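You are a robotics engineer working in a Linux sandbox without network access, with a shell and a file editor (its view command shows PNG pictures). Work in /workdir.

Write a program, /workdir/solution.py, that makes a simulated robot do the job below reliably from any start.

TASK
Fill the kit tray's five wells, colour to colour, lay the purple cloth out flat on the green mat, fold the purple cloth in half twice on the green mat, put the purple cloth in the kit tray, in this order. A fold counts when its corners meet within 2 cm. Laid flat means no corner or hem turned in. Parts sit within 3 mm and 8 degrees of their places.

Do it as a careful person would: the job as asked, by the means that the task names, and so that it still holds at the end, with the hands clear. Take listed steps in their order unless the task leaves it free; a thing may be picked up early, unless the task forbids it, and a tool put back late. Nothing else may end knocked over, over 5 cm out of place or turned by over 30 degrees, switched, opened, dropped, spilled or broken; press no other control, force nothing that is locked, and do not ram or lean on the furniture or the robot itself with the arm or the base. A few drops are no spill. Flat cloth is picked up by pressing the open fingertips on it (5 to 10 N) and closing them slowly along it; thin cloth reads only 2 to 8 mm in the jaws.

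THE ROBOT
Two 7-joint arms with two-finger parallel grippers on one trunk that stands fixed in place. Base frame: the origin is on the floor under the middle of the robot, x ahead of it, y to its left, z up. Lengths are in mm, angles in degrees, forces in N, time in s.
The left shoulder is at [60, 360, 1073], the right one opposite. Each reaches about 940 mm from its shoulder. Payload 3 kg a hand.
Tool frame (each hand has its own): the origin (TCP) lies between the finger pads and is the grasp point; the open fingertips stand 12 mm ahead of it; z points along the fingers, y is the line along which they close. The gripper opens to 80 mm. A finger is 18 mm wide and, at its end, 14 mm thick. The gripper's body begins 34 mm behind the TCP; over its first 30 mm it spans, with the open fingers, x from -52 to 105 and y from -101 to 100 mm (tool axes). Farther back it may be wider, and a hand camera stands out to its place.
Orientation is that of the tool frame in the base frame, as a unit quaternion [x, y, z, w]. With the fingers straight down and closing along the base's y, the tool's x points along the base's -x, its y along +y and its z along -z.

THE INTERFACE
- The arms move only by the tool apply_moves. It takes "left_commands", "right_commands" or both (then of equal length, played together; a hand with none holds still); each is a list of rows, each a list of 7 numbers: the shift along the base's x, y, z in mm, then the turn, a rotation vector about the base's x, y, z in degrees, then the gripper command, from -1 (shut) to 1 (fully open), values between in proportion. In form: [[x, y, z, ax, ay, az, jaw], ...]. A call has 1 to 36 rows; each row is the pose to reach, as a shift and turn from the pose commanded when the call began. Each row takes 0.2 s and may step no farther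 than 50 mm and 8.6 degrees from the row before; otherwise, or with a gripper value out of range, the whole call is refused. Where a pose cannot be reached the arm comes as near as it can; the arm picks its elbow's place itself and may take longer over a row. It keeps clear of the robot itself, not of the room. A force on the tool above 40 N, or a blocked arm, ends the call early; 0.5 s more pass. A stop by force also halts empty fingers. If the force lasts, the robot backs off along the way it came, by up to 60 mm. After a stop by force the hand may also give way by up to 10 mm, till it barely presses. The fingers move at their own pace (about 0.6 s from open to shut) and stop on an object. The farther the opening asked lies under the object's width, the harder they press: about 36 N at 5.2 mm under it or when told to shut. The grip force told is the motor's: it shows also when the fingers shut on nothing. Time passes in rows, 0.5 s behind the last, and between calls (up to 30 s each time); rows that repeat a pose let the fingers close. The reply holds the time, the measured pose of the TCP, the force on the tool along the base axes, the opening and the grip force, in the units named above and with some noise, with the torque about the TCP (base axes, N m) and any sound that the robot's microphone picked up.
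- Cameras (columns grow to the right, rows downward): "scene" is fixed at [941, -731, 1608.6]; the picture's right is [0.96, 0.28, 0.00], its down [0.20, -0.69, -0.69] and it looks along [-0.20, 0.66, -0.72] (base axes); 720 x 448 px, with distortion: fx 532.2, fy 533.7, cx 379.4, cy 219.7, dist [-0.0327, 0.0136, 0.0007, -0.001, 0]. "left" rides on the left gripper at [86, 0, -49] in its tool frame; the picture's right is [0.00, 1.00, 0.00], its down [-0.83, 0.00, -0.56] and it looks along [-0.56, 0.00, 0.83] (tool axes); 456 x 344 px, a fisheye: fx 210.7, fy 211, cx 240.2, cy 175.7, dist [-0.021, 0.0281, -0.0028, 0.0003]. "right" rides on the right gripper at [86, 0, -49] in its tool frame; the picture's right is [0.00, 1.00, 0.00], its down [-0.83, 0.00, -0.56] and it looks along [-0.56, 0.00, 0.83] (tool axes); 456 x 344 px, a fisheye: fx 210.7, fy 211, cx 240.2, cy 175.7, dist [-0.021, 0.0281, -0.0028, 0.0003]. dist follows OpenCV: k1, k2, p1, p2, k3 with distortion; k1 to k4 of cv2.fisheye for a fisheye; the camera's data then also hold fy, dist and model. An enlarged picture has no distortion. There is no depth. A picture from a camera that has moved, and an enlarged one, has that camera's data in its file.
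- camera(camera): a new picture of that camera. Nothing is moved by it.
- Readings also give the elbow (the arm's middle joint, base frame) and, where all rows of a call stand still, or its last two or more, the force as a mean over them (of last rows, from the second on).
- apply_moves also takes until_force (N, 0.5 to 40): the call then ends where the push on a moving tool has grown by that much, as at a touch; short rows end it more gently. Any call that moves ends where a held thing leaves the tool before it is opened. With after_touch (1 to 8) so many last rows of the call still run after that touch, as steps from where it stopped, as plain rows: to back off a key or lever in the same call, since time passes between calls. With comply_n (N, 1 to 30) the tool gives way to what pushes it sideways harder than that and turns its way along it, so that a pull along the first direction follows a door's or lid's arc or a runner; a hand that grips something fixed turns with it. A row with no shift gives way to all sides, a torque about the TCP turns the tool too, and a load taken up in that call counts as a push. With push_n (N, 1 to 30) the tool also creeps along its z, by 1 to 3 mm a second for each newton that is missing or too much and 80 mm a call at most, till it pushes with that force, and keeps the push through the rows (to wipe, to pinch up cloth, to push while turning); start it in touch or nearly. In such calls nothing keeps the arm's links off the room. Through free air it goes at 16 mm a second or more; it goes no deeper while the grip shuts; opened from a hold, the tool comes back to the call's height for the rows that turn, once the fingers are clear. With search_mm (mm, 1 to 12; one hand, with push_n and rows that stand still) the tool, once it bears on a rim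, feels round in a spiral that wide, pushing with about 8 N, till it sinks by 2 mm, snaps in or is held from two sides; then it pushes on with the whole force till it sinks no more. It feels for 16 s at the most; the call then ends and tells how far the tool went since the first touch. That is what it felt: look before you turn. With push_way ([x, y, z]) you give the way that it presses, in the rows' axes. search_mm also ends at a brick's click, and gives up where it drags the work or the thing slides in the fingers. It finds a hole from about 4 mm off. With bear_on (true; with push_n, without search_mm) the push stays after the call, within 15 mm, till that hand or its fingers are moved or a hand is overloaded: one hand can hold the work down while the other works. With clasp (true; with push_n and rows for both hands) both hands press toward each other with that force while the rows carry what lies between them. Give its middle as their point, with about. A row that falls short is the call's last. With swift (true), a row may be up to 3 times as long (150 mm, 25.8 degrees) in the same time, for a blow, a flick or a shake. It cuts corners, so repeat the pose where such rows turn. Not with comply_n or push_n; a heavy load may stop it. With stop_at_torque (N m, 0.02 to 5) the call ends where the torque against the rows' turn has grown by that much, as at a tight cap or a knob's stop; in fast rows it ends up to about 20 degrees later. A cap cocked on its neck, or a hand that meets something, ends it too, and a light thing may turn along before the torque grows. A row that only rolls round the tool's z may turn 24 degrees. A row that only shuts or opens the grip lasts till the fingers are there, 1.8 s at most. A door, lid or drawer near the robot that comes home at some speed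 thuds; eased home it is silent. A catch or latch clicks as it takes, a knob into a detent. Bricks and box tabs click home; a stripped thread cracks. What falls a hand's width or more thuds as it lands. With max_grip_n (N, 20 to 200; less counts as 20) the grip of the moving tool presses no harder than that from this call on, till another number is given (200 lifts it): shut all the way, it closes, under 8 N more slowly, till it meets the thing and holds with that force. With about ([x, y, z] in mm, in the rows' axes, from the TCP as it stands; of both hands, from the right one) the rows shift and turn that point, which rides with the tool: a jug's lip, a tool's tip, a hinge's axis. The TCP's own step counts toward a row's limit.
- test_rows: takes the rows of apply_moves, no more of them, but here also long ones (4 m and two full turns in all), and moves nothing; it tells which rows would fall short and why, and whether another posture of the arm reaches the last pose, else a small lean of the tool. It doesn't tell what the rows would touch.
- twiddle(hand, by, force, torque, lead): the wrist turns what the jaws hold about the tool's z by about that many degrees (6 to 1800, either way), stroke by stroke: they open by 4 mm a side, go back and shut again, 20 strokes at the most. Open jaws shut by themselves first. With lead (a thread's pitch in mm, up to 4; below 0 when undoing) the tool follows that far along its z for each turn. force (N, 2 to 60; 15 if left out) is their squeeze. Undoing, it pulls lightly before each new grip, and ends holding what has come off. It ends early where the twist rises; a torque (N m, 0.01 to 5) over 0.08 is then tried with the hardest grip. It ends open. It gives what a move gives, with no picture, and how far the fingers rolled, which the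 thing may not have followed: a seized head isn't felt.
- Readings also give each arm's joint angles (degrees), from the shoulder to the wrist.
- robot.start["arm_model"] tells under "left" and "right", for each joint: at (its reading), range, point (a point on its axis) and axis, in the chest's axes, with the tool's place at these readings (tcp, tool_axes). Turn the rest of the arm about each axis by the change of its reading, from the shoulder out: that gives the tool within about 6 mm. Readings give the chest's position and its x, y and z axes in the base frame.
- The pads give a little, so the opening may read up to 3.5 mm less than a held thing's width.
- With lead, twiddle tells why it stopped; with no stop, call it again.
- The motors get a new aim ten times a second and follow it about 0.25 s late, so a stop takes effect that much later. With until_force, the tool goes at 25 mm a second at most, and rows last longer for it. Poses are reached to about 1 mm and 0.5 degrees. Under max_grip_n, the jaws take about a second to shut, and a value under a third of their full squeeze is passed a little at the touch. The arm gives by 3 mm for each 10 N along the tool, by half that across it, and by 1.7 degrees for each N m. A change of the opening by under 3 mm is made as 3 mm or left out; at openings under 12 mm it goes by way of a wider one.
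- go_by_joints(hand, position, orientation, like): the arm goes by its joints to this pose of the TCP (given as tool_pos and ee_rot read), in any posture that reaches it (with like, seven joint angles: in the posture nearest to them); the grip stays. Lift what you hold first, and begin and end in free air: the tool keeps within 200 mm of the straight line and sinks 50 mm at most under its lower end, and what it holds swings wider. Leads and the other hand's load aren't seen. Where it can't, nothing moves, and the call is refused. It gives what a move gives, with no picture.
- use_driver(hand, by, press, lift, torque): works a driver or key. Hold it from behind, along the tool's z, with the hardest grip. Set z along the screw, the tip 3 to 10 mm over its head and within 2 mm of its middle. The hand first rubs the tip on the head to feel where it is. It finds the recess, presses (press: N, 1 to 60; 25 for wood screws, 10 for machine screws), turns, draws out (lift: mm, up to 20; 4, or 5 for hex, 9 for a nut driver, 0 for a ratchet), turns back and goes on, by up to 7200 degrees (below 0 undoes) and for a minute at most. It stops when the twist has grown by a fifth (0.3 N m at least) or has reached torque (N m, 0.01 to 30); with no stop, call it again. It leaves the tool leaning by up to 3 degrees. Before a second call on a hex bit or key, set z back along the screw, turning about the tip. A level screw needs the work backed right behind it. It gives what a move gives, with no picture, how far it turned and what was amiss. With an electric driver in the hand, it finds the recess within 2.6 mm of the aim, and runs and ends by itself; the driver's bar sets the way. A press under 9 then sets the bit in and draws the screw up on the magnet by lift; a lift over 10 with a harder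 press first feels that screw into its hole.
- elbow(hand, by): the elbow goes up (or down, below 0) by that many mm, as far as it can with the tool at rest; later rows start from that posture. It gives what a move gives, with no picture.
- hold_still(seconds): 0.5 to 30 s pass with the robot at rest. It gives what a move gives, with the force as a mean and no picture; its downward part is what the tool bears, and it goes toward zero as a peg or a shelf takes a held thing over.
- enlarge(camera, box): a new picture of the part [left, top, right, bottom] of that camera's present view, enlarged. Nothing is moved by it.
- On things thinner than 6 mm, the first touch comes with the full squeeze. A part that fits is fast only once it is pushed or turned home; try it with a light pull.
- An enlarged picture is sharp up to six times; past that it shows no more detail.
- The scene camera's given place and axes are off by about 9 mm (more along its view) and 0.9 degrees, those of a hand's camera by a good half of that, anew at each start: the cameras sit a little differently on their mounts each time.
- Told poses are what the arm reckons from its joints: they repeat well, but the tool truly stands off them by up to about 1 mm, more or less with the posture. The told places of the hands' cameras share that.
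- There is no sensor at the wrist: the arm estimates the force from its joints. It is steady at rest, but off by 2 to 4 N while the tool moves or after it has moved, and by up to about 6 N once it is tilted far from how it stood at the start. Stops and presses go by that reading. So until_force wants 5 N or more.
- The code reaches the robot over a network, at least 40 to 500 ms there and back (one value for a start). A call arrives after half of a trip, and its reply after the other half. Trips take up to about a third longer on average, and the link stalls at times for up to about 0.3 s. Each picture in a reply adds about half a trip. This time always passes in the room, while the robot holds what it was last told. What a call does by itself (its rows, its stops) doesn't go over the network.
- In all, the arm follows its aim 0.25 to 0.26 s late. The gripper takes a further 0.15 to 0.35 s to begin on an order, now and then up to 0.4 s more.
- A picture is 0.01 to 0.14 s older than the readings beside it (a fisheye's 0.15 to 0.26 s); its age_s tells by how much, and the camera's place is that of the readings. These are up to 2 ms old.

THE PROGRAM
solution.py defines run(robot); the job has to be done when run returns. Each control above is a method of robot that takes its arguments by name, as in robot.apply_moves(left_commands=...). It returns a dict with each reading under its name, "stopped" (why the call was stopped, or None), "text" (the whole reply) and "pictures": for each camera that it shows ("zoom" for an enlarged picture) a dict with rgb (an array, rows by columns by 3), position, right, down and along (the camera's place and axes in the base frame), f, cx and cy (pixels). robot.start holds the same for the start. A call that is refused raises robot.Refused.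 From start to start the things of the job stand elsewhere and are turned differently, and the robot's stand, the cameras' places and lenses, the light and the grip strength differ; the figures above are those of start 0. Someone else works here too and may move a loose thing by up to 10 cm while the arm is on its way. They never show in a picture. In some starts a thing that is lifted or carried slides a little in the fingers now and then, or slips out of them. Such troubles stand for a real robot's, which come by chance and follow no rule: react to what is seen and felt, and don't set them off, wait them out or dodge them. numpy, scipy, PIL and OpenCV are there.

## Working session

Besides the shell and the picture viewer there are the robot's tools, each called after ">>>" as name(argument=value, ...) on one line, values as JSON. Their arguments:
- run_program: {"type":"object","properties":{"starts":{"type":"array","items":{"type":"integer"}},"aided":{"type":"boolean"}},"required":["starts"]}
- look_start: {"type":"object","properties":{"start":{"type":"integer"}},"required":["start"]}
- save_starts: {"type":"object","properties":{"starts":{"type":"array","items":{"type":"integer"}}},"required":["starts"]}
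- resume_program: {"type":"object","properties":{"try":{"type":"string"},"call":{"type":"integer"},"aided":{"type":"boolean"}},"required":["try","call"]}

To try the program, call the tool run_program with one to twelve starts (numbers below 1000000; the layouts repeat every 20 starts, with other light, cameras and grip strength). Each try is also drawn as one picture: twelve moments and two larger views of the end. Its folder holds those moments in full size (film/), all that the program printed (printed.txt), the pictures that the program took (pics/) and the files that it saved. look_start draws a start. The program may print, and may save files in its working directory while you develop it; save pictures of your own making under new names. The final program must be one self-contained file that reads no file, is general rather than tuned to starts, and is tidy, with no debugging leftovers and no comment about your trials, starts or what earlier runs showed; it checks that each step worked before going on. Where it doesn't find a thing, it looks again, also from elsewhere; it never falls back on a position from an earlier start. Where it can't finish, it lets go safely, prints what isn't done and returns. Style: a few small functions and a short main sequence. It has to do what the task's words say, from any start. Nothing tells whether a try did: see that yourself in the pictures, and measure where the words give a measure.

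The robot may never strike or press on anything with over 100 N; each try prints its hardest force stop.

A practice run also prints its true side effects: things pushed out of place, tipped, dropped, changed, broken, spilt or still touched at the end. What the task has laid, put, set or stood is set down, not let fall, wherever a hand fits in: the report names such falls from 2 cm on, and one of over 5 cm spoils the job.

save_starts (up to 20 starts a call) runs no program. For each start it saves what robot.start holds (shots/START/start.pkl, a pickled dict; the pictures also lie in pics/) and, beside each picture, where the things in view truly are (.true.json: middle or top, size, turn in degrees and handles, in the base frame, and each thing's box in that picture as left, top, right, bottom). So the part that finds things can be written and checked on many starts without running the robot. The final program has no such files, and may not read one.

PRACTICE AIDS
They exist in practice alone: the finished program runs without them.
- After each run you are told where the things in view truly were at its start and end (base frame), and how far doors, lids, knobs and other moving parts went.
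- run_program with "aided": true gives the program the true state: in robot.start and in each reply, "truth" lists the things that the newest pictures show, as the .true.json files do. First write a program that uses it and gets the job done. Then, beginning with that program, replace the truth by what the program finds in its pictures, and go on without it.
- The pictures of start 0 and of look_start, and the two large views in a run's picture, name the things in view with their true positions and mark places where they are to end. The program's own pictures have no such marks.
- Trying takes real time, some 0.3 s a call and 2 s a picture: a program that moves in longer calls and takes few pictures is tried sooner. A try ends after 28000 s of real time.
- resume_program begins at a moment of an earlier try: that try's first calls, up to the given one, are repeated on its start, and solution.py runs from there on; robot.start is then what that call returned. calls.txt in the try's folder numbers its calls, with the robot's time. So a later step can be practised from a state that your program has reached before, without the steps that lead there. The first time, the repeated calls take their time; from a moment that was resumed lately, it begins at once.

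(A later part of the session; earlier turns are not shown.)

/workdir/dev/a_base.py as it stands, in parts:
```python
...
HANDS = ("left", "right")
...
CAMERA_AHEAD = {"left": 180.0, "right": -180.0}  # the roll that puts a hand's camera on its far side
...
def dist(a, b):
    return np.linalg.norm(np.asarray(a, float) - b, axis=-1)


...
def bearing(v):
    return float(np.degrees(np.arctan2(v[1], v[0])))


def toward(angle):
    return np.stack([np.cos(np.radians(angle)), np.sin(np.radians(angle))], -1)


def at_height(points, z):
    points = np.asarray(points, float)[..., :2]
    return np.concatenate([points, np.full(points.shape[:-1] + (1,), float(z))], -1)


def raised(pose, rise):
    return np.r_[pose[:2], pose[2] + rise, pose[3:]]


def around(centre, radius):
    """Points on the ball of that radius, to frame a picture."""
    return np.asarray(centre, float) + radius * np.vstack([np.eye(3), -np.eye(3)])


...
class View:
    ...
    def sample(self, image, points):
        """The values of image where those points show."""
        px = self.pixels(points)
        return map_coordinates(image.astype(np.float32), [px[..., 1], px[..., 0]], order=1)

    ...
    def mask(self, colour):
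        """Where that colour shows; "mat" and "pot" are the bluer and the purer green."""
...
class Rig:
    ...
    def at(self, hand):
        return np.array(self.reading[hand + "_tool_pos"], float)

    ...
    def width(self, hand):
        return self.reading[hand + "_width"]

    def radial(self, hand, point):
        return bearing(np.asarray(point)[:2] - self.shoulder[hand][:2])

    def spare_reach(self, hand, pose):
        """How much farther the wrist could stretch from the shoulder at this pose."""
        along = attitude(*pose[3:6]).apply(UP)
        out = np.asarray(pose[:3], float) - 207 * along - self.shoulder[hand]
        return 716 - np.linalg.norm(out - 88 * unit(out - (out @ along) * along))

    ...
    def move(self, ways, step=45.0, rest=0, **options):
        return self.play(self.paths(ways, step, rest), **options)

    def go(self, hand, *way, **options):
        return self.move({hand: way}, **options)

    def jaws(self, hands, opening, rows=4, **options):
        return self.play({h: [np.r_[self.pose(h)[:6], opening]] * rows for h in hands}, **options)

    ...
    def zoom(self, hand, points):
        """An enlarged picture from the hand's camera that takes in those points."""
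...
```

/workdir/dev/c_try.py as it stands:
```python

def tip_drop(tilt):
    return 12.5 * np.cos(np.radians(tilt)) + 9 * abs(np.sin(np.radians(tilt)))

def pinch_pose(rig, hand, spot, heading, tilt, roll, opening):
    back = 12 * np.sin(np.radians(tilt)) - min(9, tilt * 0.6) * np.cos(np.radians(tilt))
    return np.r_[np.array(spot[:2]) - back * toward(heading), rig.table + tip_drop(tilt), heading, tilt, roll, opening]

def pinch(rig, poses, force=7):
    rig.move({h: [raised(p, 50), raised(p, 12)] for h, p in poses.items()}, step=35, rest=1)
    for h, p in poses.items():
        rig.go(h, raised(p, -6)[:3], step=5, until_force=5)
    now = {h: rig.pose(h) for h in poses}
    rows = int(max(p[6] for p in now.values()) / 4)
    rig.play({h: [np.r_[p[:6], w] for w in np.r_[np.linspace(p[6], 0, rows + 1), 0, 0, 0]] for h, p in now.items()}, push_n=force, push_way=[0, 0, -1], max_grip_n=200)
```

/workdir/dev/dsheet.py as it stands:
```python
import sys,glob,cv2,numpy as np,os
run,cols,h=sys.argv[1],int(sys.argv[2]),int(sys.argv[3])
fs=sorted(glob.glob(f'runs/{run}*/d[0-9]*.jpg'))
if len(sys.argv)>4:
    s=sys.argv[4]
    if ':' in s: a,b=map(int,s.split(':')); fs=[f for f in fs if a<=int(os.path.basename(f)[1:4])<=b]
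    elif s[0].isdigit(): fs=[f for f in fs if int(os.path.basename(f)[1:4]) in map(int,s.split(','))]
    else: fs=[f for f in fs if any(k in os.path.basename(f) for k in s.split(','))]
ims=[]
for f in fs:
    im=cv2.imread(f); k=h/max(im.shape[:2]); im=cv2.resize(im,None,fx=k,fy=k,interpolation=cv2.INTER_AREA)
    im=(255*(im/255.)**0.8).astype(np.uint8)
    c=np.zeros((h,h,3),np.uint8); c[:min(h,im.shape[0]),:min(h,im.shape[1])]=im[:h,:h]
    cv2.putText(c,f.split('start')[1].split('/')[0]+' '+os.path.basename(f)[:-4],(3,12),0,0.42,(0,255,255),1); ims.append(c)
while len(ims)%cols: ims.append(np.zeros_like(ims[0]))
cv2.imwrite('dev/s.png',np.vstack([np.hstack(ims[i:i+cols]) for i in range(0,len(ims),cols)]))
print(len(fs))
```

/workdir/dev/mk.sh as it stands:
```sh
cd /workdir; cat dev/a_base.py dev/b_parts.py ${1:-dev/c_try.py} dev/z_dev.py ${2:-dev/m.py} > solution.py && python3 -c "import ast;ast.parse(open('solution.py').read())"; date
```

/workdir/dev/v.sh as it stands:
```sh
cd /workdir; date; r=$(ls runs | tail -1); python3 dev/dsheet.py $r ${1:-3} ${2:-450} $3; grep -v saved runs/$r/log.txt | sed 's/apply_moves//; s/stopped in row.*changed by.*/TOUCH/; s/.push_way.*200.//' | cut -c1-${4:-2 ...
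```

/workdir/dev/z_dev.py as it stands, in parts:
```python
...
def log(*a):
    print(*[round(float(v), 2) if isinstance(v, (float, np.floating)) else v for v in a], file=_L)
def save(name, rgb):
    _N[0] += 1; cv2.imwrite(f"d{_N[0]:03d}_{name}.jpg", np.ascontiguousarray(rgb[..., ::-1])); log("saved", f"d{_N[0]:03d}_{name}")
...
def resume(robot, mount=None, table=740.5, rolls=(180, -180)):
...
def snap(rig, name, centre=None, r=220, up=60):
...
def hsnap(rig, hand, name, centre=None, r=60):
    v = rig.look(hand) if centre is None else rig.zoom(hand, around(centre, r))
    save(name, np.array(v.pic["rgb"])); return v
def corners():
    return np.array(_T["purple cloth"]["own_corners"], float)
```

```bash
sh /workdir/dev/v.sh 4 450
```

```text
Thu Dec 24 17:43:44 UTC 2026
4
resumed {'left': array([ 499.9 ,  380.3 , 1059.8 ,   -0.  ,   33.92,  180.  ,   80.  ]), 'right': array([ 649.5 , -249.7 , 1000.2 ,    9.44,   34.05, -180.88,   79.8 ])}
TRUTH [[742, -428, 742], [810, -381, 741], [921, -359, 741], [690, -273, 741]] 803.0 0.31
#5 t=204.4 (3s)   r:[706.5, -285.5, 766.0] F[-0.1, 0.3, 0.3] w19.9 g0.1 q[-34, 56, 45, 103, -76, 43, -88]  
#6 t=206.1 (3s)  {'until_force': 5} r:[707.9, -285.4, 756.1] F[0.9, -0.4, 2.0] w19.9 g0.0 q[-33, 57, 44, 102, -77, 43, -88] TOUCH
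#7 t=210.0 (11s)  {'push_n': 7,  r:[707.4, -284.6, 755.8] F[1.2, -0.1, 5.9] w0.0 g27.7 q[-33, 56, 44, 103, -77, 42, -88]  
#8 t=212.6 (3s)   r:[594.9, -299.9, 757.2] F[0.0, 0.1, 1.3] w0.0 g28.3 q[-41, 44, 44, 125, -85, 35, -76]  
TRUTH [[742, -429, 742], [810, -381, 741], [922, -356, 741], [683, -276, 741]] 803.0 0.31
#10 t=214.2 (1s)   r:[595.0, -299.9, 757.2] F[-0.3, -0.4, 1.3] w25.0 g0.0 q[-41, 44, 44, 125, -85, 35, -75]  
#11 t=217.2 (3s)   r:[679.8, -340.8, 1001.0] F[0.9, -0.4, 0.8] w77.8 g0.0 q[-68, 25, 68, 126, -69, 19, -127]  
TRUTH [[742, -429, 742], [810, -381, 741], [922, -356, 741], [683, -276, 741]] 803.0 0.31
```

View /workdir/dev/s.png

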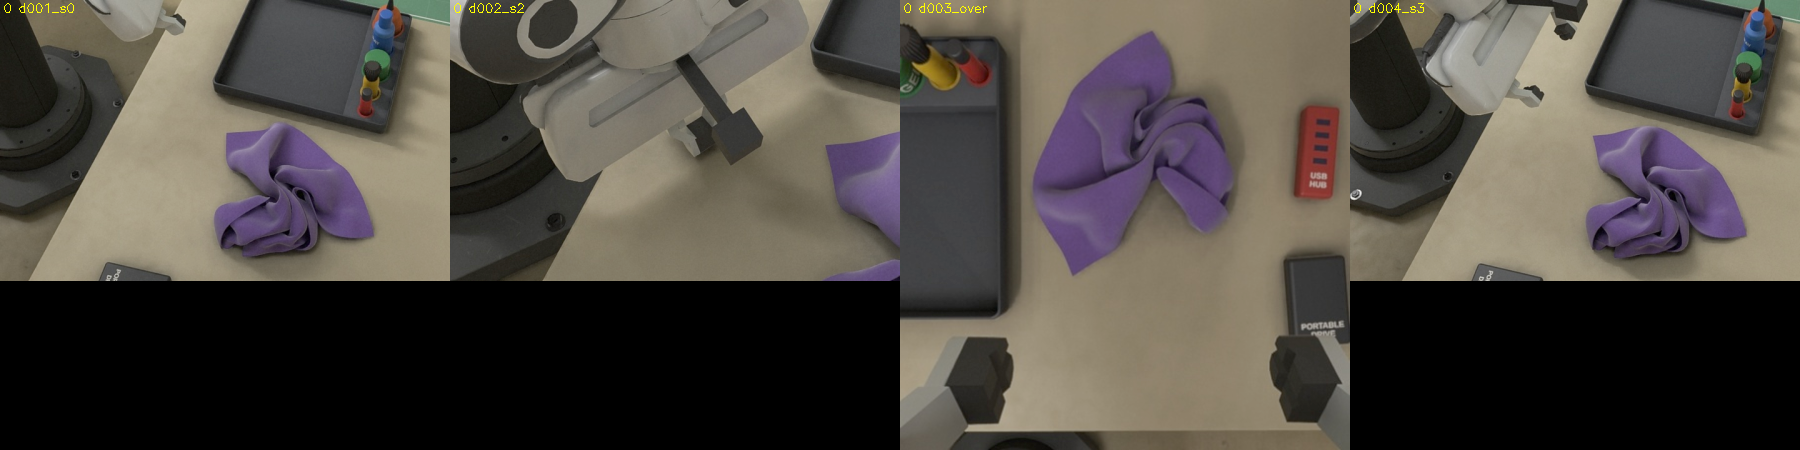

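```bash
cd /workdir && cat > dev/m.py <<'E'
def corner_dir(rig, hand, c):
    v = rig.zoom(hand, around(c, 60))
    a = np.arange(0, 360, 2.0)
    m = v.sample(v.mask("purple"), at_height(c[:2] + 25 * toward(a), rig.table + 1)) > 0.5
    return bearing(toward(a[m]).sum(0)), m.sum() * 2, v
def run(robot):
    rig = resume(robot, {"right": [-0.85, 3.86, -9.58, -0.41, -0.13, -0.04]})
    rig.go("right", [670, -260, 860, -35, 30, -180, 60], rest=1)
    snap(rig, "s0", [760, -330])
    for inside, opening, tilt, turn in [(22, 28, 15, 0), (28, 36, 15, 0), (22, 28, 0, 0), (28, 36, 30, 0), (22, 20, 15, 0), (12, 24, 10, 90), (20, 30, 10, 90), (20, 30, 10, 45)]:
        c = corners()[3]
        d, span, v = corner_dir(rig, "right", c); save("before", np.array(v.pic["rgb"]))
        c = corners()[3]
        p = pinch_pose(rig, "right", c[:2] + inside * toward(d), d + turn, tilt, -180, opening)
        pinch(rig, {"right": p})
        rig.go("right", rig.at("right") + [0, 0, 30], step=15, rest=1)
        hsnap(rig, "right", "held", rig.at("right") - [0, 0, 15], 30)
        log("RESULT", inside, opening, tilt, turn, "dir", d, span, "w", rig.width("right"), "corner-tcp", corners()[3] - rig.at("right"))
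        rig.go("right", raised(p, 4)[:3], step=15)
        rig.jaws(["right"], 30)
        rig.go("right", raised(p, 30)[:3], [670, -260, 860, -35, 30, -180, 60], rest=1)
        rig.robot.camera(camera="right")
        log("moved", corners()[3] - c)
E
sh dev/mk.sh
```

```text
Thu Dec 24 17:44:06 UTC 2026
```

>>> resume_program(try="008_start0", call=130, aided=true)

```text
start 0: the program ran to its end; ended at 346 s after 85 calls; force stops 0; side effects: none; picture: runs/014_start0/film.png
truly, at the start (base frame, mm): air bulb middle [661.0, -312.0, 784.0], turned -93.0 degrees; pocket spray middle [574.0, -82.0, 790.0], turned -85.0 degrees; gel pot middle [602.0, -9.0, 763.0], turned -107.0 degrees; key brush middle [567.0, -243.0, 781.0], turned -90.0 degrees; lens pen middle [606.0, -135.0, 773.0], turned -105.0 degrees; purple cloth middle [796.0, -354.0, 760.0], its own corners [[742.0, -428.0, 742.0], [810.0, -381.0, 741.0], [921.0, -359.0, 741.0], [690.0, -273.0, 741.0]], 31% lying open; green mat top [885.0, 360.0, 740.0], turned -90.0 degrees; kit tray top [745.0, -110.0, 744.0], turned -90.0 degrees; kit tray middle [776.0, -110.0, 753.0], turned -90.0 degrees; portable drive middle [660.0, -510.0, 748.0], turned -86.0 degrees
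truly, at the end (base frame, mm): air bulb middle [871.0, -35.0, 788.0], turned -46.0 degrees; pocket spray middle [871.0, -82.0, 794.0], turned -65.0 degrees; gel pot middle [872.0, -123.0, 767.0], turned -28.0 degrees; key brush middle [871.0, -164.0, 785.0], turned -50.0 degrees; lens pen middle [871.0, -196.0, 777.0], turned -117.0 degrees; purple cloth middle [784.0, -347.0, 757.0], its own corners [[741.0, -430.0, 741.0], [807.0, -382.0, 741.0], [919.0, -285.0, 741.0], [664.0, -293.0, 741.0]], 36% lying open; green mat top [885.0, 360.0, 740.0], turned -90.0 degrees; kit tray top [745.0, -110.0, 744.0], turned -90.0 degrees; kit tray middle [776.0, -110.0, 753.0], turned -90.0 degrees; portable drive middle [660.0, -510.0, 748.0], turned -86.0 degrees; usb hub middle [800.0, -510.0, 749.0], turned -95.0 degrees; flat mailing box left front ear middle [643.0, -601.0, 741.0], turned to -0.0 degrees (shut 90.0, open 0.0); flat mailing box left side middle [740.0, -601.0, 741.0], turned to 0.0 degrees (shut 90.0, open 0.0); flat mailing box left back ear middle [834.0, -601.0, 741.0], turned to 0.0 degrees (shut 90.0, open 0.0); blue t-shirt middle [804.0, 554.0, 786.0], its own corners (two of the hem, then the upper outer ends) [[902.0, 510.0, 742.0], [870.0, 529.0, 741.0], [901.0, 593.0, 770.0], [900.0, 579.0, 744.0]], the middle of its top edge [745.0, 575.0, 819.0], 12% lying open; flat mailing box left lid wing middle [926.0, -611.0, 741.0], turned to 0.0 degrees (shut 90.0, open 0.0)
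truly, parts that move: flat mailing box left front ear turns from 90 (shut) to 0 (open) degrees: -0 at the start, -0 to -0 on the way, -0 at the end; flat mailing box left side turns from 90 (shut) to 0 (open) degrees: 0 at the start, 0 to 0 on the way, 0 at the end; flat mailing box left back ear turns from 90 (shut) to 0 (open) degrees: 0 at the start, 0 to 0 on the way, 0 at the end; flat mailing box left lid wing turns from 90 (shut) to 0 (open) degrees: 0 at the start, 0 to 0 on the way, 0 at the end; flat mailing box front wall turns from 90 (shut) to 0 (open) degrees: -0 at the start, -0 to -0 on the way, -0 at the end
```

```bash
sh /workdir/dev/v.sh 6 300 before,held | grep "RESULT\|moved\|push_n\|reach\|Error"
```

```text
#9 t=212.3 (9s)  {'push_n': 7,  r:[715.8, -283.2, 756.0] F[0.6, 0.8, 6.5] w0.0 g28.6 q[-36, 60, 47, 101, -80, 42, -100]  
RESULT 22 28 15 0 dir -23.0 88 w 0.0 corner-tcp [-31.6   3.3 -41.5]
moved [-6. -7.  0.]
#19 t=229.0 (15s)  {'push_n': 7,  r:[717.3, -286.4, 755.7] F[1.2, -0.2, 7.5] w2.2 g36.1 q[-37, 60, 46, 102, -80, 38, -111]  
RESULT 28 36 15 0 dir -13.0 76 w 2.2 corner-tcp [-26.4   8.7   2.4]
moved [-7. -2.  0.]
#29 t=244.8 (10s)  {'push_n': 7,  r:[699.1, -285.7, 754.1] F[0.1, 1.3, 6.6] w0.0 g28.0 q[-38, 63, 51, 98, -62, 51, -130]  
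RESULT 22 28 0 0 dir -9.0 80 w 0.0 corner-tcp [-24.3   1.9 -40.4]
moved [-3. -2.  0.]
#39 t=260.6 (12s)  {'push_n': 7,  r:[703.5, -288.3, 757.0] F[1.2, -1.1, 6.3] w2.3 g23.0 q[-34, 54, 38, 107, -107, 26, -87]  
RESULT 28 36 30 0 dir -8.0 78 w 2.3 corner-tcp [-20.4   6.    2.7]
moved [-9. -7.  7.]
#49 t=276.4 (13s)  {'push_n': 7,  r:[693.5, -291.8, 755.9] F[1.4, 0.5, 7.9] w0.0 g28.3 q[-38, 56, 44, 108, -79, 32, -121]  
RESULT 22 20 15 0 dir -2.0 90 w 0.0 corner-tcp [-30.   -0.3 -41.2]
moved [-2. -1. -7.]
#57 t=288.3 (5s)   r:[673.8, -285.7, 809.9] F[0.9, 0.4, -0.3] w26.9 g0.1 q[-63, 98, 85, 108, -94, 77, -208]  {'right hand out of reach, approached as far as the arm can': 'row 20 (row 20: joint 2, 7 at its end (1 is at the shoulde
#58 t=290.1 (2s)  {'until_force': 5} r:[674.1, -285.3, 791.6] F[0.6, -0.4, -0.4] w24.0 g0.0 q[-62, 93, 80, 108, -90, 70, -208]  {'right hand out of reach, approached as far as the arm can': 'row 6 (row 6: joint 7 at its end (1 is 
#59 t=292.5 (3s)  {'push_n': 7,  r:[674.4, -286.9, 773.1] F[1.3, -1.5, 0.3] w0.0 g27.9 q[-62, 93, 78, 107, -91, 69, -208]  {'right hand out of reach, approached as far as the arm can': 'row 9 (row 9: joint 7 at its end (1 is at th
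RESULT 12 24 10 90 dir -3.0 76 w 0.0 corner-tcp [-10.8  -6.7 -61.7]
#64 t=298.2 (2s)   r:[673.8, -288.3, 769.5] F[0.5, -0.1, -0.4] w30.0 g0.2 q[-62, 93, 77, 107, -91, 68, -208]  {'right hand out of reach, approached as far as the arm can': 'row 1 (row 1: joint 7 at its end (1 is at the shoulder); 
moved [0. 0. 0.]
#67 t=299.9 (1s)   r:[674.0, -288.4, 769.6] F[0.4, -0.2, -0.3] w56.0 g0.0 q[-62, 93, 77, 107, -91, 68, -208]  {'right hand out of reach, approached as far as the arm can': 'row 1 (row 1: joint 7 at its end (1 is at the shoulder); 
#69 t=315.2 (34s)  {'push_n': 7,  r:[680.8, -288.6, 755.6] F[1.7, 0.3, 6.4] w2.0 g17.1 q[-61, 97, 78, 105, -95, 70, -208]  
RESULT 20 30 10 90 dir -4.0 74 w 2.0 corner-tcp [ -3.1  -7.4 -15. ]
moved [ 9. -1.  0.]
#79 t=337.0 (16s)  {'push_n': 7,  r:[695.6, -292.1, 755.4] F[3.5, -1.3, 7.4] w1.8 g36.2 q[-55, 82, 68, 104, -88, 57, -172]  
RESULT 20 30 10 45 dir -5.0 140 w 1.6 corner-tcp [-16.9 -10.8 -18.2]
moved [-8.  0.  0.]
```

View /workdir/dev/s.png

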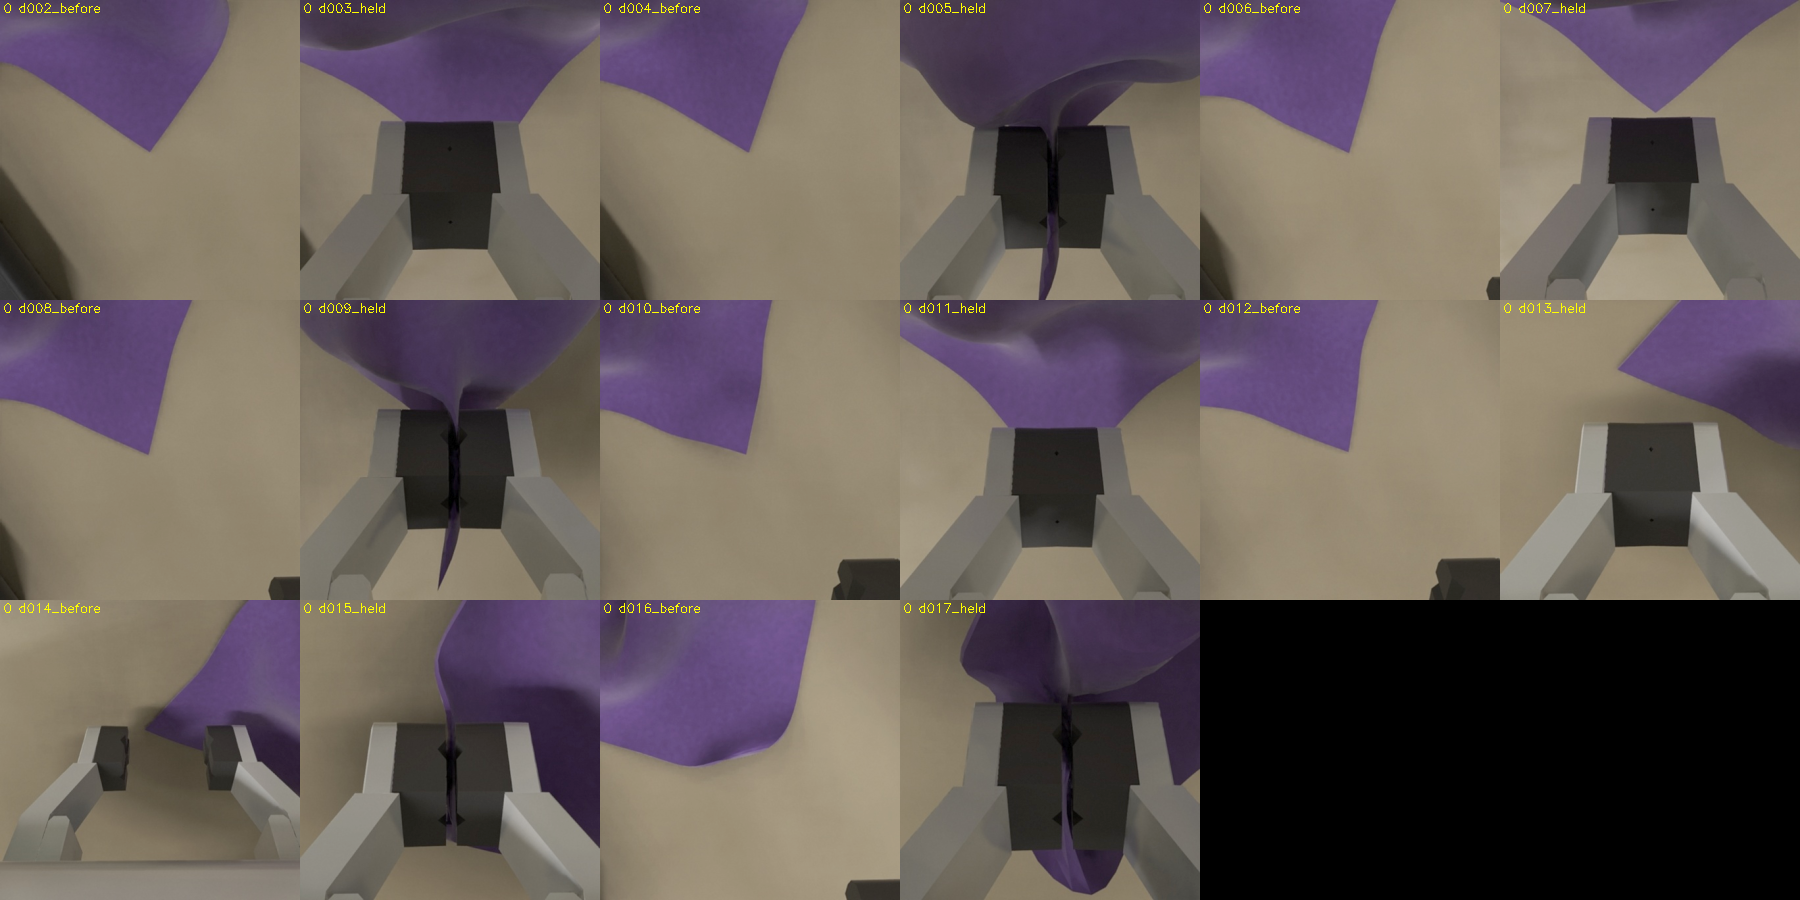

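```bash
cd /workdir && cat >> dev/c_try.py <<'E'

def corner_dir(rig, hand, c, v=None):
    v = v or rig.zoom(hand, around(c, 60))
    a = np.arange(0, 360, 2.0)
    m = v.sample(v.mask("purple"), at_height(c[:2] + 25 * toward(a), rig.table + 1)) > 0.5
    return bearing(toward(a[m]).sum(0))

def corner_pose(rig, hand, c, d, inside=28, opening=36, least=10, roll=None):
    spot = np.array(c[:2]) + inside * toward(d)
    out = rig.radial(hand, spot)
    heading = out + (d - out + 90) % 180 - 90
    for tilt in range(least, 50, 3):
        p = pinch_pose(rig, hand, spot, heading, tilt, CAMERA_AHEAD[hand] if roll is None else roll, opening)
        if rig.spare_reach(hand, p) > 12: break
    log("corner_pose", hand, c, d, p)
    return p
E
cat > dev/m.py <<'E'
def run(robot):
    rig = resume(robot, {"right": [-0.85, 3.86, -9.58, -0.41, -0.13, -0.04]})
    rig.go("right", [670, -260, 860, -25, 30, -180, 60], rest=1)
    snap(rig, "s0", [760, -330])
    c = corners()[3]
    p = corner_pose(rig, "right", c, corner_dir(rig, "right", c), least=15)
    pinch(rig, {"right": p})
    rig.go("right", rig.at("right") + [-5, 0, 15], [640, -310, 770], [630, -312, 760], step=20, rest=1)
    rig.jaws(["right"], 30)
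    rig.go("right", rig.at("right") + [0, 0, 60], [700, -340, 980, 0, 34, -180, 80], rest=1)
    v = hsnap(rig, "right", "over", [750, -330, 740], 190)
    c = corners()
    pl = corner_pose(rig, "left", c[3], corner_dir(rig, "right", c[3], v), least=20)
    pr = corner_pose(rig, "right", c[2], corner_dir(rig, "right", c[2], v))
    rig.go("right", raised(pr, 80))
    rig.go("left", [560, 0, 950, pl[3], 34], raised(pl, 80))
    pinch(rig, {"left": pl, "right": pr})
    snap(rig, "pinched", [730, -300], 250, 300)
    rig.move({"left": [rig.at("left") + [0, 0, 360]], "right": [rig.at("right") + [0, 0, 360]]}, step=30, rest=3)
    snap(rig, "lifted", [730, -300], 250, 400)
E
sh dev/mk.sh
```

```text
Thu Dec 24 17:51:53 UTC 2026
```

>>> resume_program(try="008_start0", call=130, aided=true)

```text
start 0: the program ran to its end; ended at 236 s after 22 calls; force stops 0; side effects: none; picture: runs/015_start0/film.png
truly, at the start (base frame, mm): air bulb middle [661.0, -312.0, 784.0], turned -93.0 degrees; pocket spray middle [574.0, -82.0, 790.0], turned -85.0 degrees; gel pot middle [602.0, -9.0, 763.0], turned -107.0 degrees; key brush middle [567.0, -243.0, 781.0], turned -90.0 degrees; lens pen middle [606.0, -135.0, 773.0], turned -105.0 degrees; purple cloth middle [796.0, -354.0, 760.0], its own corners [[742.0, -428.0, 742.0], [810.0, -381.0, 741.0], [921.0, -359.0, 741.0], [690.0, -273.0, 741.0]], 31% lying open; green mat top [885.0, 360.0, 740.0], turned -90.0 degrees; kit tray top [745.0, -110.0, 744.0], turned -90.0 degrees; kit tray middle [776.0, -110.0, 753.0], turned -90.0 degrees; portable drive middle [660.0, -510.0, 748.0], turned -86.0 degrees
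truly, at the end (base frame, mm): air bulb middle [872.0, -37.0, 788.0], turned -45.0 degrees; pocket spray middle [873.0, -84.0, 794.0], turned -64.0 degrees; gel pot middle [874.0, -125.0, 767.0], turned -28.0 degrees; key brush middle [874.0, -166.0, 785.0], turned -48.0 degrees; lens pen middle [875.0, -198.0, 777.0], turned -115.0 degrees; purple cloth middle [745.0, -348.0, 756.0], its own corners [[737.0, -442.0, 743.0], [788.0, -388.0, 741.0], [856.0, -219.0, 741.0], [588.0, -307.0, 750.0]], 45% lying open; green mat top [885.0, 360.0, 740.0], turned -90.0 degrees; kit tray top [748.0, -114.0, 744.0], turned -89.0 degrees; kit tray middle [779.0, -114.0, 753.0], turned -89.0 degrees; portable drive middle [660.0, -510.0, 748.0], turned -86.0 degrees; usb hub middle [800.0, -510.0, 749.0], turned -95.0 degrees
truly, parts that move: flat mailing box left front ear turns from 90 (shut) to 0 (open) degrees: -0 at the start, -0 to -0 on the way, -0 at the end; flat mailing box left side turns from 90 (shut) to 0 (open) degrees: 0 at the start, 0 to 0 on the way, 0 at the end; flat mailing box left back ear turns from 90 (shut) to 0 (open) degrees: 0 at the start, 0 to 0 on the way, 0 at the end; flat mailing box left lid wing turns from 90 (shut) to 0 (open) degrees: 0 at the start, 0 to 0 on the way, 0 at the end; flat mailing box wall top turns from 90 (shut) to 0 (open) degrees: -0 at the start, -0 to -0 on the way, -0 at the end; flat mailing box front wall turns from 90 (shut) to 0 (open) degrees: -0 at the start, -0 to -0 on the way, -0 at the end
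```

```bash
sh /workdir/dev/v.sh 2 700 "" 330
```

```text
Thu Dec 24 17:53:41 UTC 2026
4
resumed {'left': array([ 499.9 ,  380.3 , 1059.8 ,   -0.  ,   33.92,  180.  ,   80.  ]), 'right': array([ 649.5 , -249.7 , 1000.2 ,    9.44,   34.05, -180.88,   79.8 ])}
#3 t=203.3 (2s)   r:[669.7, -260.8, 859.7] F[-0.8, -0.3, 2.0] w59.8 g0.1 q[-40, 39, 52, 119, -91, 40, -78]  
TRUTH [[742, -428, 742], [810, -381, 741], [921, -359, 741], [690, -273, 741]] 803.0 0.31
corner_pose right [ 690. -273.  741.] -23.0 [ 720.92 -286.12  754.9   -23.     15.   -180.     36.  ]
#7 t=205.7 (3s)   r:[721.0, -285.8, 767.1] F[1.1, 0.0, 1.0] w37.6 g0.0 q[-36, 59, 48, 101, -79, 43, -101]  
#8 t=207.5 (4s)  {'until_force': 5} r:[721.7, -285.6, 756.2] F[-0.1, -0.5, 1.9] w34.6 g0.1 q[-36, 60, 47, 100, -79, 42, -102] TOUCH
#9 t=211.1 (8s)  {'push_n': 7,  r:[721.6, -285.6, 755.9] F[1.1, -0.5, 6.5] w1.9 g36.2 q[-35, 60, 47, 100, -79, 42, -101]  
#10 t=213.5 (7s)   r:[629.6, -312.4, 756.6] F[-0.4, -0.9, 1.4] w1.9 g35.9 q[-44, 50, 46, 119, -85, 36, -92]  
#11 t=214.9 (3s)   r:[629.6, -312.5, 756.6] F[-0.2, -0.5, 1.0] w29.9 g0.0 q[-44, 50, 46, 119, -85, 36, -93]  
#12 t=217.5 (5s)   r:[700.4, -340.7, 980.2] F[1.6, -0.1, 0.9] w79.8 g0.0 q[-65, 34, 66, 121, -78, 24, -123]  
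corner_pose left [ 594. -308.  758.] -1.0 [ 619.36 -308.44  755.61   -1.     47.    180.     36.  ]
corner_pose right [ 853. -216.  741.] -141.0 [ 834.21 -231.21  754.37   39.     10.   -180.     36.  ]
#14 t=220.6 (3s)   r:[833.7, -230.8, 833.6] F[1.0, -0.5, -0.3] w37.6 g0.0 q[-25, 73, 58, 66, -59, 59, -188]  
#15 t=225.6 (5s)   l:[619.4, -308.9, 835.6] F[0.9, -0.7, -1.1] w35.0 g0.0 q[48, 76, 15, 39, -70, 50, -90]  
#16 t=227.8 (4s)   l:[616.7, -305.4, 780.0] F[-2.2, -1.2, -0.4] w35.0 g0.1 q[52, 89, 8, 24, -62, 49, -94] r:[835.6, -230.8, 778.7] F[-5.7, -1.5, 21.6] w35.3 g0.8 q[-23, 79, 57, 62, -61, 56, -189]  {'left hand out of reach, approached as far as the arm can': 'row 2 (row 2: the arm is stretched; short by 12.0 mm and 0.0 degrees)'}
#17 t=229.4 (3s)  {'until_force': 5} l:[615.7, -303.0, 767.8] F[0.4, -0.3, -1.1] w35.0 g0.2 q[53, 90, 5, 24, -59, 48, -94]  {'left hand out of reach, approached as far as the arm can': 'row 5 (row 5: the arm is stretched; short by 6.0 mm and 0.0 degrees)'}
#18 t=230.7 (2s)  {'until_force': 5} r:[836.1, -231.0, 779.2] F[-1.2, -1.7, 3.2] w34.8 g0.1 q[-23, 79, 56, 62, -61, 56, -189] TOUCH
#19 t=232.3 (5s)  {'push_n': 7,  l:[614.5, -301.7, 759.4] F[-1.5, -0.5, -1.3] w25.0 g0.1 q[54, 90, 1, 24, -55, 46, -94] r:[835.1, -230.0, 779.2] F[0.2, 1.4, 7.0] w24.0 g0.8 q[-23, 79, 56, 63, -61, 56, -188]  {'left hand out of reach, approached as far as the arm can': 'row 4 (row 4: the arm is stretched; short by 0.0 mm and 0.0 
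TRUTH [[737, -442, 743], [788, -388, 741], [856, -219, 741], [588, -307, 750]] 793.0 0.45
#21 t=235.8 (5s)   l:[615.3, -300.7, 1080.1] F[-1.2, 0.6, -0.4] w0.0 g27.5 q[52, 51, 7, 50, -51, 57, -104] r:[834.6, -230.5, 1096.8] F[-0.7, 0.3, 1.3] w0.0 g27.6 q[-20, 58, 65, 51, -48, 83, -194] stopped in row 14 (left hand): the arm was blocked (arm near the other arm); the commanded {'stops so far': 1, 'stopped in row 14 (lef
TRUTH [[737, -442, 743], [788, -388, 741], [856, -219, 741], [588, -307, 750]] 793.0 0.45
```

View /workdir/dev/s.png

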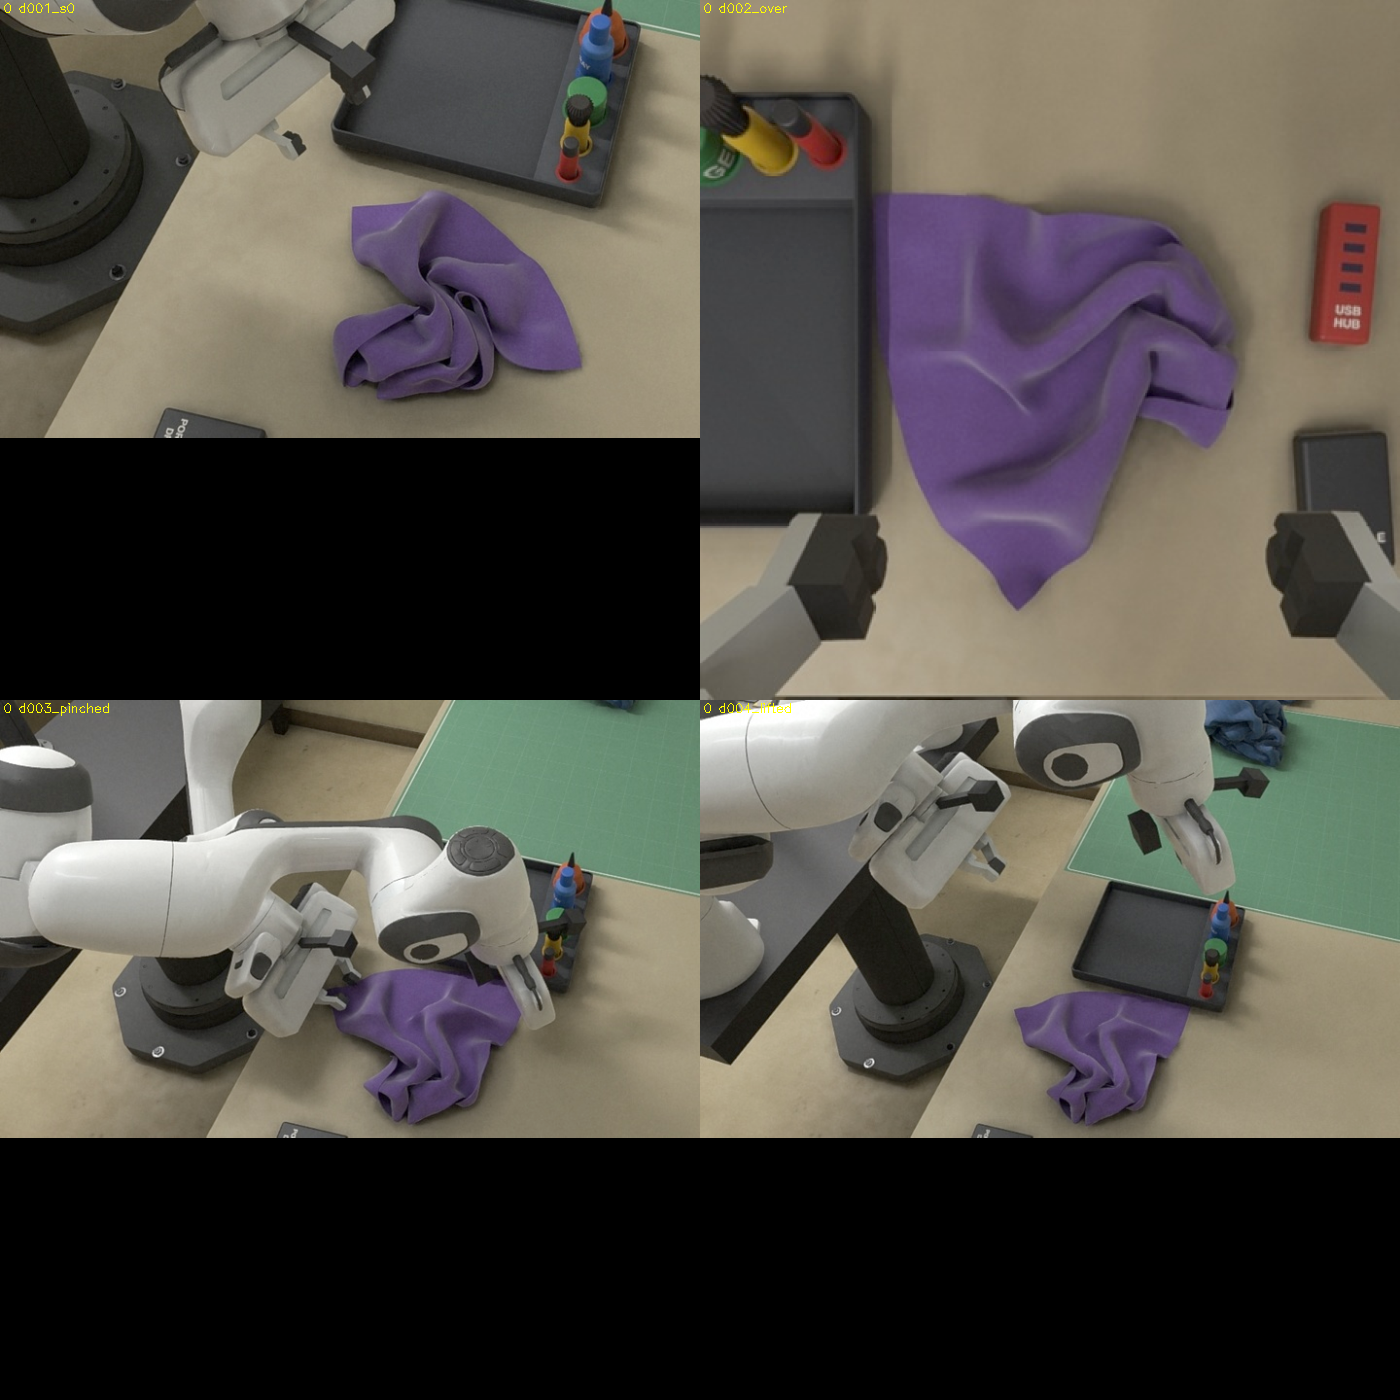

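```bash
cd /workdir && cat >> dev/c_try.py <<'E'

def pair(centre, way, span, z, la, ra):
    "poses of both hands: way is the bearing from the left to the right hand"
    d = toward(way) * span / 2
    return {"left": np.r_[np.array(centre) - d, z, la], "right": np.r_[np.array(centre) + d, z, ra]}

def both(rig, steps, **kw):
    return rig.move({h: [s[h] for s in steps] for h in HANDS}, **kw)
E
cat > dev/m.py <<'E'
def run(robot):
    rig = resume(robot, {"right": [-0.85, 3.86, -9.58, -0.41, -0.13, -0.04]})
    rig.go("right", [670, -260, 860, -25, 30, -180, 60], rest=1)
    snap(rig, "s0", [760, -330])
    c = corners()[3]
    p = corner_pose(rig, "right", c, corner_dir(rig, "right", c), least=15)
    pinch(rig, {"right": p})
    rig.go("right", rig.at("right") + [-5, 0, 12], [610, -255, 768, -35], [595, -250, 760, -40], step=20, rest=1)
    rig.jaws(["right"], 30)
    rig.go("right", rig.at("right") + [0, 0, 60], [700, -340, 980, 0, 34, -180, 80], rest=1)
    v = hsnap(rig, "right", "over", [720, -300, 740], 190)
    c = corners()
    pl = corner_pose(rig, "left", c[3], corner_dir(rig, "right", c[3], v), least=35)
    pr = pinch_pose(rig, "right", c[2][:2] + [-38, -38], 0, 27, -180, 36)
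    rig.go("right", raised(pr, 110))
    rig.go("left", [560, 0, 950, pl[3], 34], raised(pl, 80))
    pinch(rig, {"left": pl, "right": pr})
    snap(rig, "pinched", [730, -300], 250, 300)
    a, b = rig.at("left"), rig.at("right"); span = dist(a[:2], b[:2]); way = bearing(b - a); mid = (a + b)[:2] / 2
    log("span", span, way)
    both(rig, [pair(mid, way, span, 800, pl[3:6], pr[3:6]), pair(mid + [-10, 30], way - 20, span, 950, [-45, 35, 180], [0, 30, -180]),
               pair([680, -180], -50, span, 1120, [-50, 35, 180], [0, 35, -180])], step=30, rest=3)
    snap(rig, "lifted", [700, -200], 250, 400)
    both(rig, [pair([620, 0], -90, span, 1120, [-40, 30, 180], [10, 30, -180]), pair([570, 200], -90, span, 1090, [-30, 25, 180], [30, 30, -180])], step=30, rest=3)
    snap(rig, "over mat", [650, 200], 250, 400)
E
sh dev/mk.sh
```

```text
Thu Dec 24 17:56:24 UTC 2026
```

>>> resume_program(try="008_start0", call=130, aided=true)

```text
start 0: the program ran to its end; ended at 244 s after 24 calls; force stops 0; side effects: kit cloth is still touched; picture: runs/016_start0/film.png
truly, at the start (base frame, mm): air bulb middle [661.0, -312.0, 784.0], turned -93.0 degrees; pocket spray middle [574.0, -82.0, 790.0], turned -85.0 degrees; gel pot middle [602.0, -9.0, 763.0], turned -107.0 degrees; key brush middle [567.0, -243.0, 781.0], turned -90.0 degrees; lens pen middle [606.0, -135.0, 773.0], turned -105.0 degrees; purple cloth middle [796.0, -354.0, 760.0], its own corners [[742.0, -428.0, 742.0], [810.0, -381.0, 741.0], [921.0, -359.0, 741.0], [690.0, -273.0, 741.0]], 31% lying open; green mat top [885.0, 360.0, 740.0], turned -90.0 degrees; kit tray top [745.0, -110.0, 744.0], turned -90.0 degrees; kit tray middle [776.0, -110.0, 753.0], turned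 -90.0 degrees; portable drive middle [660.0, -510.0, 748.0], turned -86.0 degrees
truly, at the end (base frame, mm): air bulb middle [871.0, -35.0, 788.0], turned -46.0 degrees; pocket spray middle [871.0, -82.0, 794.0], turned -65.0 degrees; gel pot middle [872.0, -123.0, 767.0], turned -28.0 degrees; key brush middle [871.0, -164.0, 785.0], turned -50.0 degrees; lens pen middle [871.0, -196.0, 777.0], turned -117.0 degrees; purple cloth middle [709.0, -328.0, 755.0], its own corners [[715.0, -442.0, 759.0], [760.0, -378.0, 741.0], [840.0, -216.0, 741.0], [570.0, -214.0, 768.0]], 50% lying open; green mat top [885.0, 360.0, 740.0], turned -90.0 degrees; kit tray top [745.0, -110.0, 744.0], turned -90.0 degrees; kit tray middle [776.0, -110.0, 753.0], turned -90.0 degrees; usb hub middle [800.0, -510.0, 749.0], turned -95.0 degrees; portable drive middle [660.0, -510.0, 748.0], turned -86.0 degrees; flat mailing box left side middle [740.0, -601.0, 741.0], turned to 0.0 degrees (shut 90.0, open 0.0); flat mailing box left front ear middle [643.0, -601.0, 741.0], turned to -0.0 degrees (shut 90.0, open 0.0)
truly, parts that move: flat mailing box left front ear turns from 90 (shut) to 0 (open) degrees: -0 at the start, -0 to -0 on the way, -0 at the end; flat mailing box left side turns from 90 (shut) to 0 (open) degrees: 0 at the start, 0 to 0 on the way, 0 at the end; flat mailing box left back ear turns from 90 (shut) to 0 (open) degrees: 0 at the start, 0 to 0 on the way, 0 at the end; flat mailing box left lid wing turns from 90 (shut) to 0 (open) degrees: 0 at the start, 0 to 0 on the way, 0 at the end
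```

```bash
sh /workdir/dev/v.sh 3 600 "" 330
```

```text
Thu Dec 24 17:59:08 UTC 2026
5
resumed {'left': array([ 499.9 ,  380.3 , 1059.8 ,   -0.  ,   33.92,  180.  ,   80.  ]), 'right': array([ 649.5 , -249.7 , 1000.2 ,    9.44,   34.05, -180.88,   79.8 ])}
#3 t=203.3 (3s)   r:[670.1, -261.0, 860.1] F[-0.7, -0.2, 2.0] w59.8 g0.1 q[-40, 39, 52, 119, -91, 41, -78]  
TRUTH [[742, -428, 742], [810, -381, 741], [921, -359, 741], [690, -273, 741]] 803.0 0.31
corner_pose right [ 690. -273.  741.] -23.0 [ 720.92 -286.12  754.9   -23.     15.   -180.     36.  ]
#7 t=205.7 (3s)   r:[720.9, -286.0, 766.5] F[1.1, 0.0, 0.9] w37.6 g0.0 q[-36, 59, 48, 101, -78, 43, -102]  
#8 t=207.4 (6s)  {'until_force': 5} r:[721.1, -284.6, 756.2] F[0.4, -0.6, 1.8] w34.6 g0.1 q[-35, 60, 47, 100, -79, 42, -101] TOUCH
#9 t=211.0 (11s)  {'push_n': 7,  r:[721.4, -285.5, 755.9] F[1.0, -0.5, 7.1] w1.9 g35.6 q[-35, 60, 46, 100, -79, 42, -101]  
#10 t=213.8 (10s)   r:[594.7, -250.3, 757.8] F[0.2, -1.0, 1.7] w1.8 g35.5 q[-36, 47, 46, 123, -84, 41, -67]  
#11 t=215.2 (4s)   r:[594.9, -250.3, 757.2] F[0.3, -0.7, 2.0] w29.8 g0.0 q[-36, 47, 46, 123, -83, 40, -67]  
#12 t=218.4 (6s)   r:[699.9, -340.0, 980.7] F[1.2, 0.5, 1.0] w77.5 g0.1 q[-64, 33, 66, 121, -77, 24, -123]  
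corner_pose left [ 562. -233.  749.] -21.0 [ 588.6  -243.21  755.9   -21.     35.    180.     36.  ]
#14 t=221.3 (3s)   r:[810.2, -254.8, 865.3] F[1.4, -0.1, 0.4] w35.6 g0.1 q[-34, 59, 52, 90, -79, 37, -127]  
#15 t=225.6 (5s)   l:[582.7, -195.7, 859.4] F[0.0, -1.2, 0.5] w43.0 g0.1 q[38, 45, 8, 91, -61, 20, -103]  {'left hand out of reach, approached as far as the arm can': 'row 15 (row 15: the arm would meet the other arm; short by 8.0 mm and 0.0 degrees)'}
#16 t=226.4 (1s)   l:[582.7, -195.7, 859.1] F[0.8, -0.4, -0.8] w36.0 g0.1 q[38, 45, 8, 91, -61, 20, -103] r:[809.8, -254.8, 865.2] F[0.6, -0.7, 0.6] w35.6 g0.0 q[-34, 59, 52, 90, -79, 37, -127] stopped in row 2 (left hand): the arm was blocked (arm near the other arm); the commanded  {'stops so far': 1, 'stopped in row 2 (left h
#17 t=232.2 (8s)  {'until_force': 5} l:[588.2, -241.0, 756.3] F[-1.1, -1.2, 0.2] w36.0 g0.1 q[43, 63, 6, 73, -61, 21, -101] TOUCH
#18 t=238.4 (19s)  {'until_force': 5} r:[809.9, -254.2, 781.8] F[2.0, 0.3, 0.9] w35.6 g0.0 q[15, 53, -7, 92, 5, 7, -173]  {'right hand out of reach, approached as far as the arm can': 'row 19 (row 19: the arm would meet the other arm; short by 4.0 mm and 0.0 degrees)', 'stops so far': 1}
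#19 t=240.9 (8s)  {'push_n': 7,  l:[586.4, -240.7, 756.4] F[-3.6, -1.1, 3.1] w14.4 g1.5 q[41, 63, 9, 73, -59, 22, -105] r:[816.7, -253.1, 781.3] F[1.8, 1.3, 1.7] w15.6 g0.1 q[15, 54, -7, 91, 5, 6, -172] stopped in row 6 (right hand): the arm was blocked (forearm on the other arm); the command {'the right forearm leant on somethi
TRUTH [[727, -442, 752], [769, -377, 741], [845, -216, 741], [570, -232, 759]] 792.0 0.5
span 230.63 -3.08
#21 t=241.8 (4s)   l:[586.6, -240.4, 756.4] F[-1.5, -0.8, 1.5] w4.6 g1.4 q[41, 63, 8, 73, -59, 22, -105] r:[816.6, -252.7, 781.6] F[1.7, 0.5, 1.7] w0.0 g27.7 q[15, 54, -7, 91, 4, 6, -172] stopped in row 1 (left hand): the arm was blocked (hand on the other arm); the commanded p {'left hand out of reach, approached as far as the 
TRUTH [[727, -441, 753], [768, -376, 741], [840, -216, 741], [568, -227, 756]] 792.0 0.49
#23 t=243.7 (8s)   l:[588.1, -227.9, 768.2] F[0.0, -1.4, -0.8] w2.0 g35.5 q[40, 60, 8, 77, -59, 21, -105] r:[805.2, -244.7, 800.4] F[1.2, -0.3, 0.3] w0.0 g28.5 q[27, 52, -17, 93, 34, 9, -193]  {'left hand out of reach, approached as far as the arm can': 'row 2 (row 2: the arm would meet the other arm; short by 12.0 mm and 0.0 de
TRUTH [[715, -442, 759], [760, -378, 741], [840, -216, 741], [570, -214, 768]] 793.0 0.5
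```

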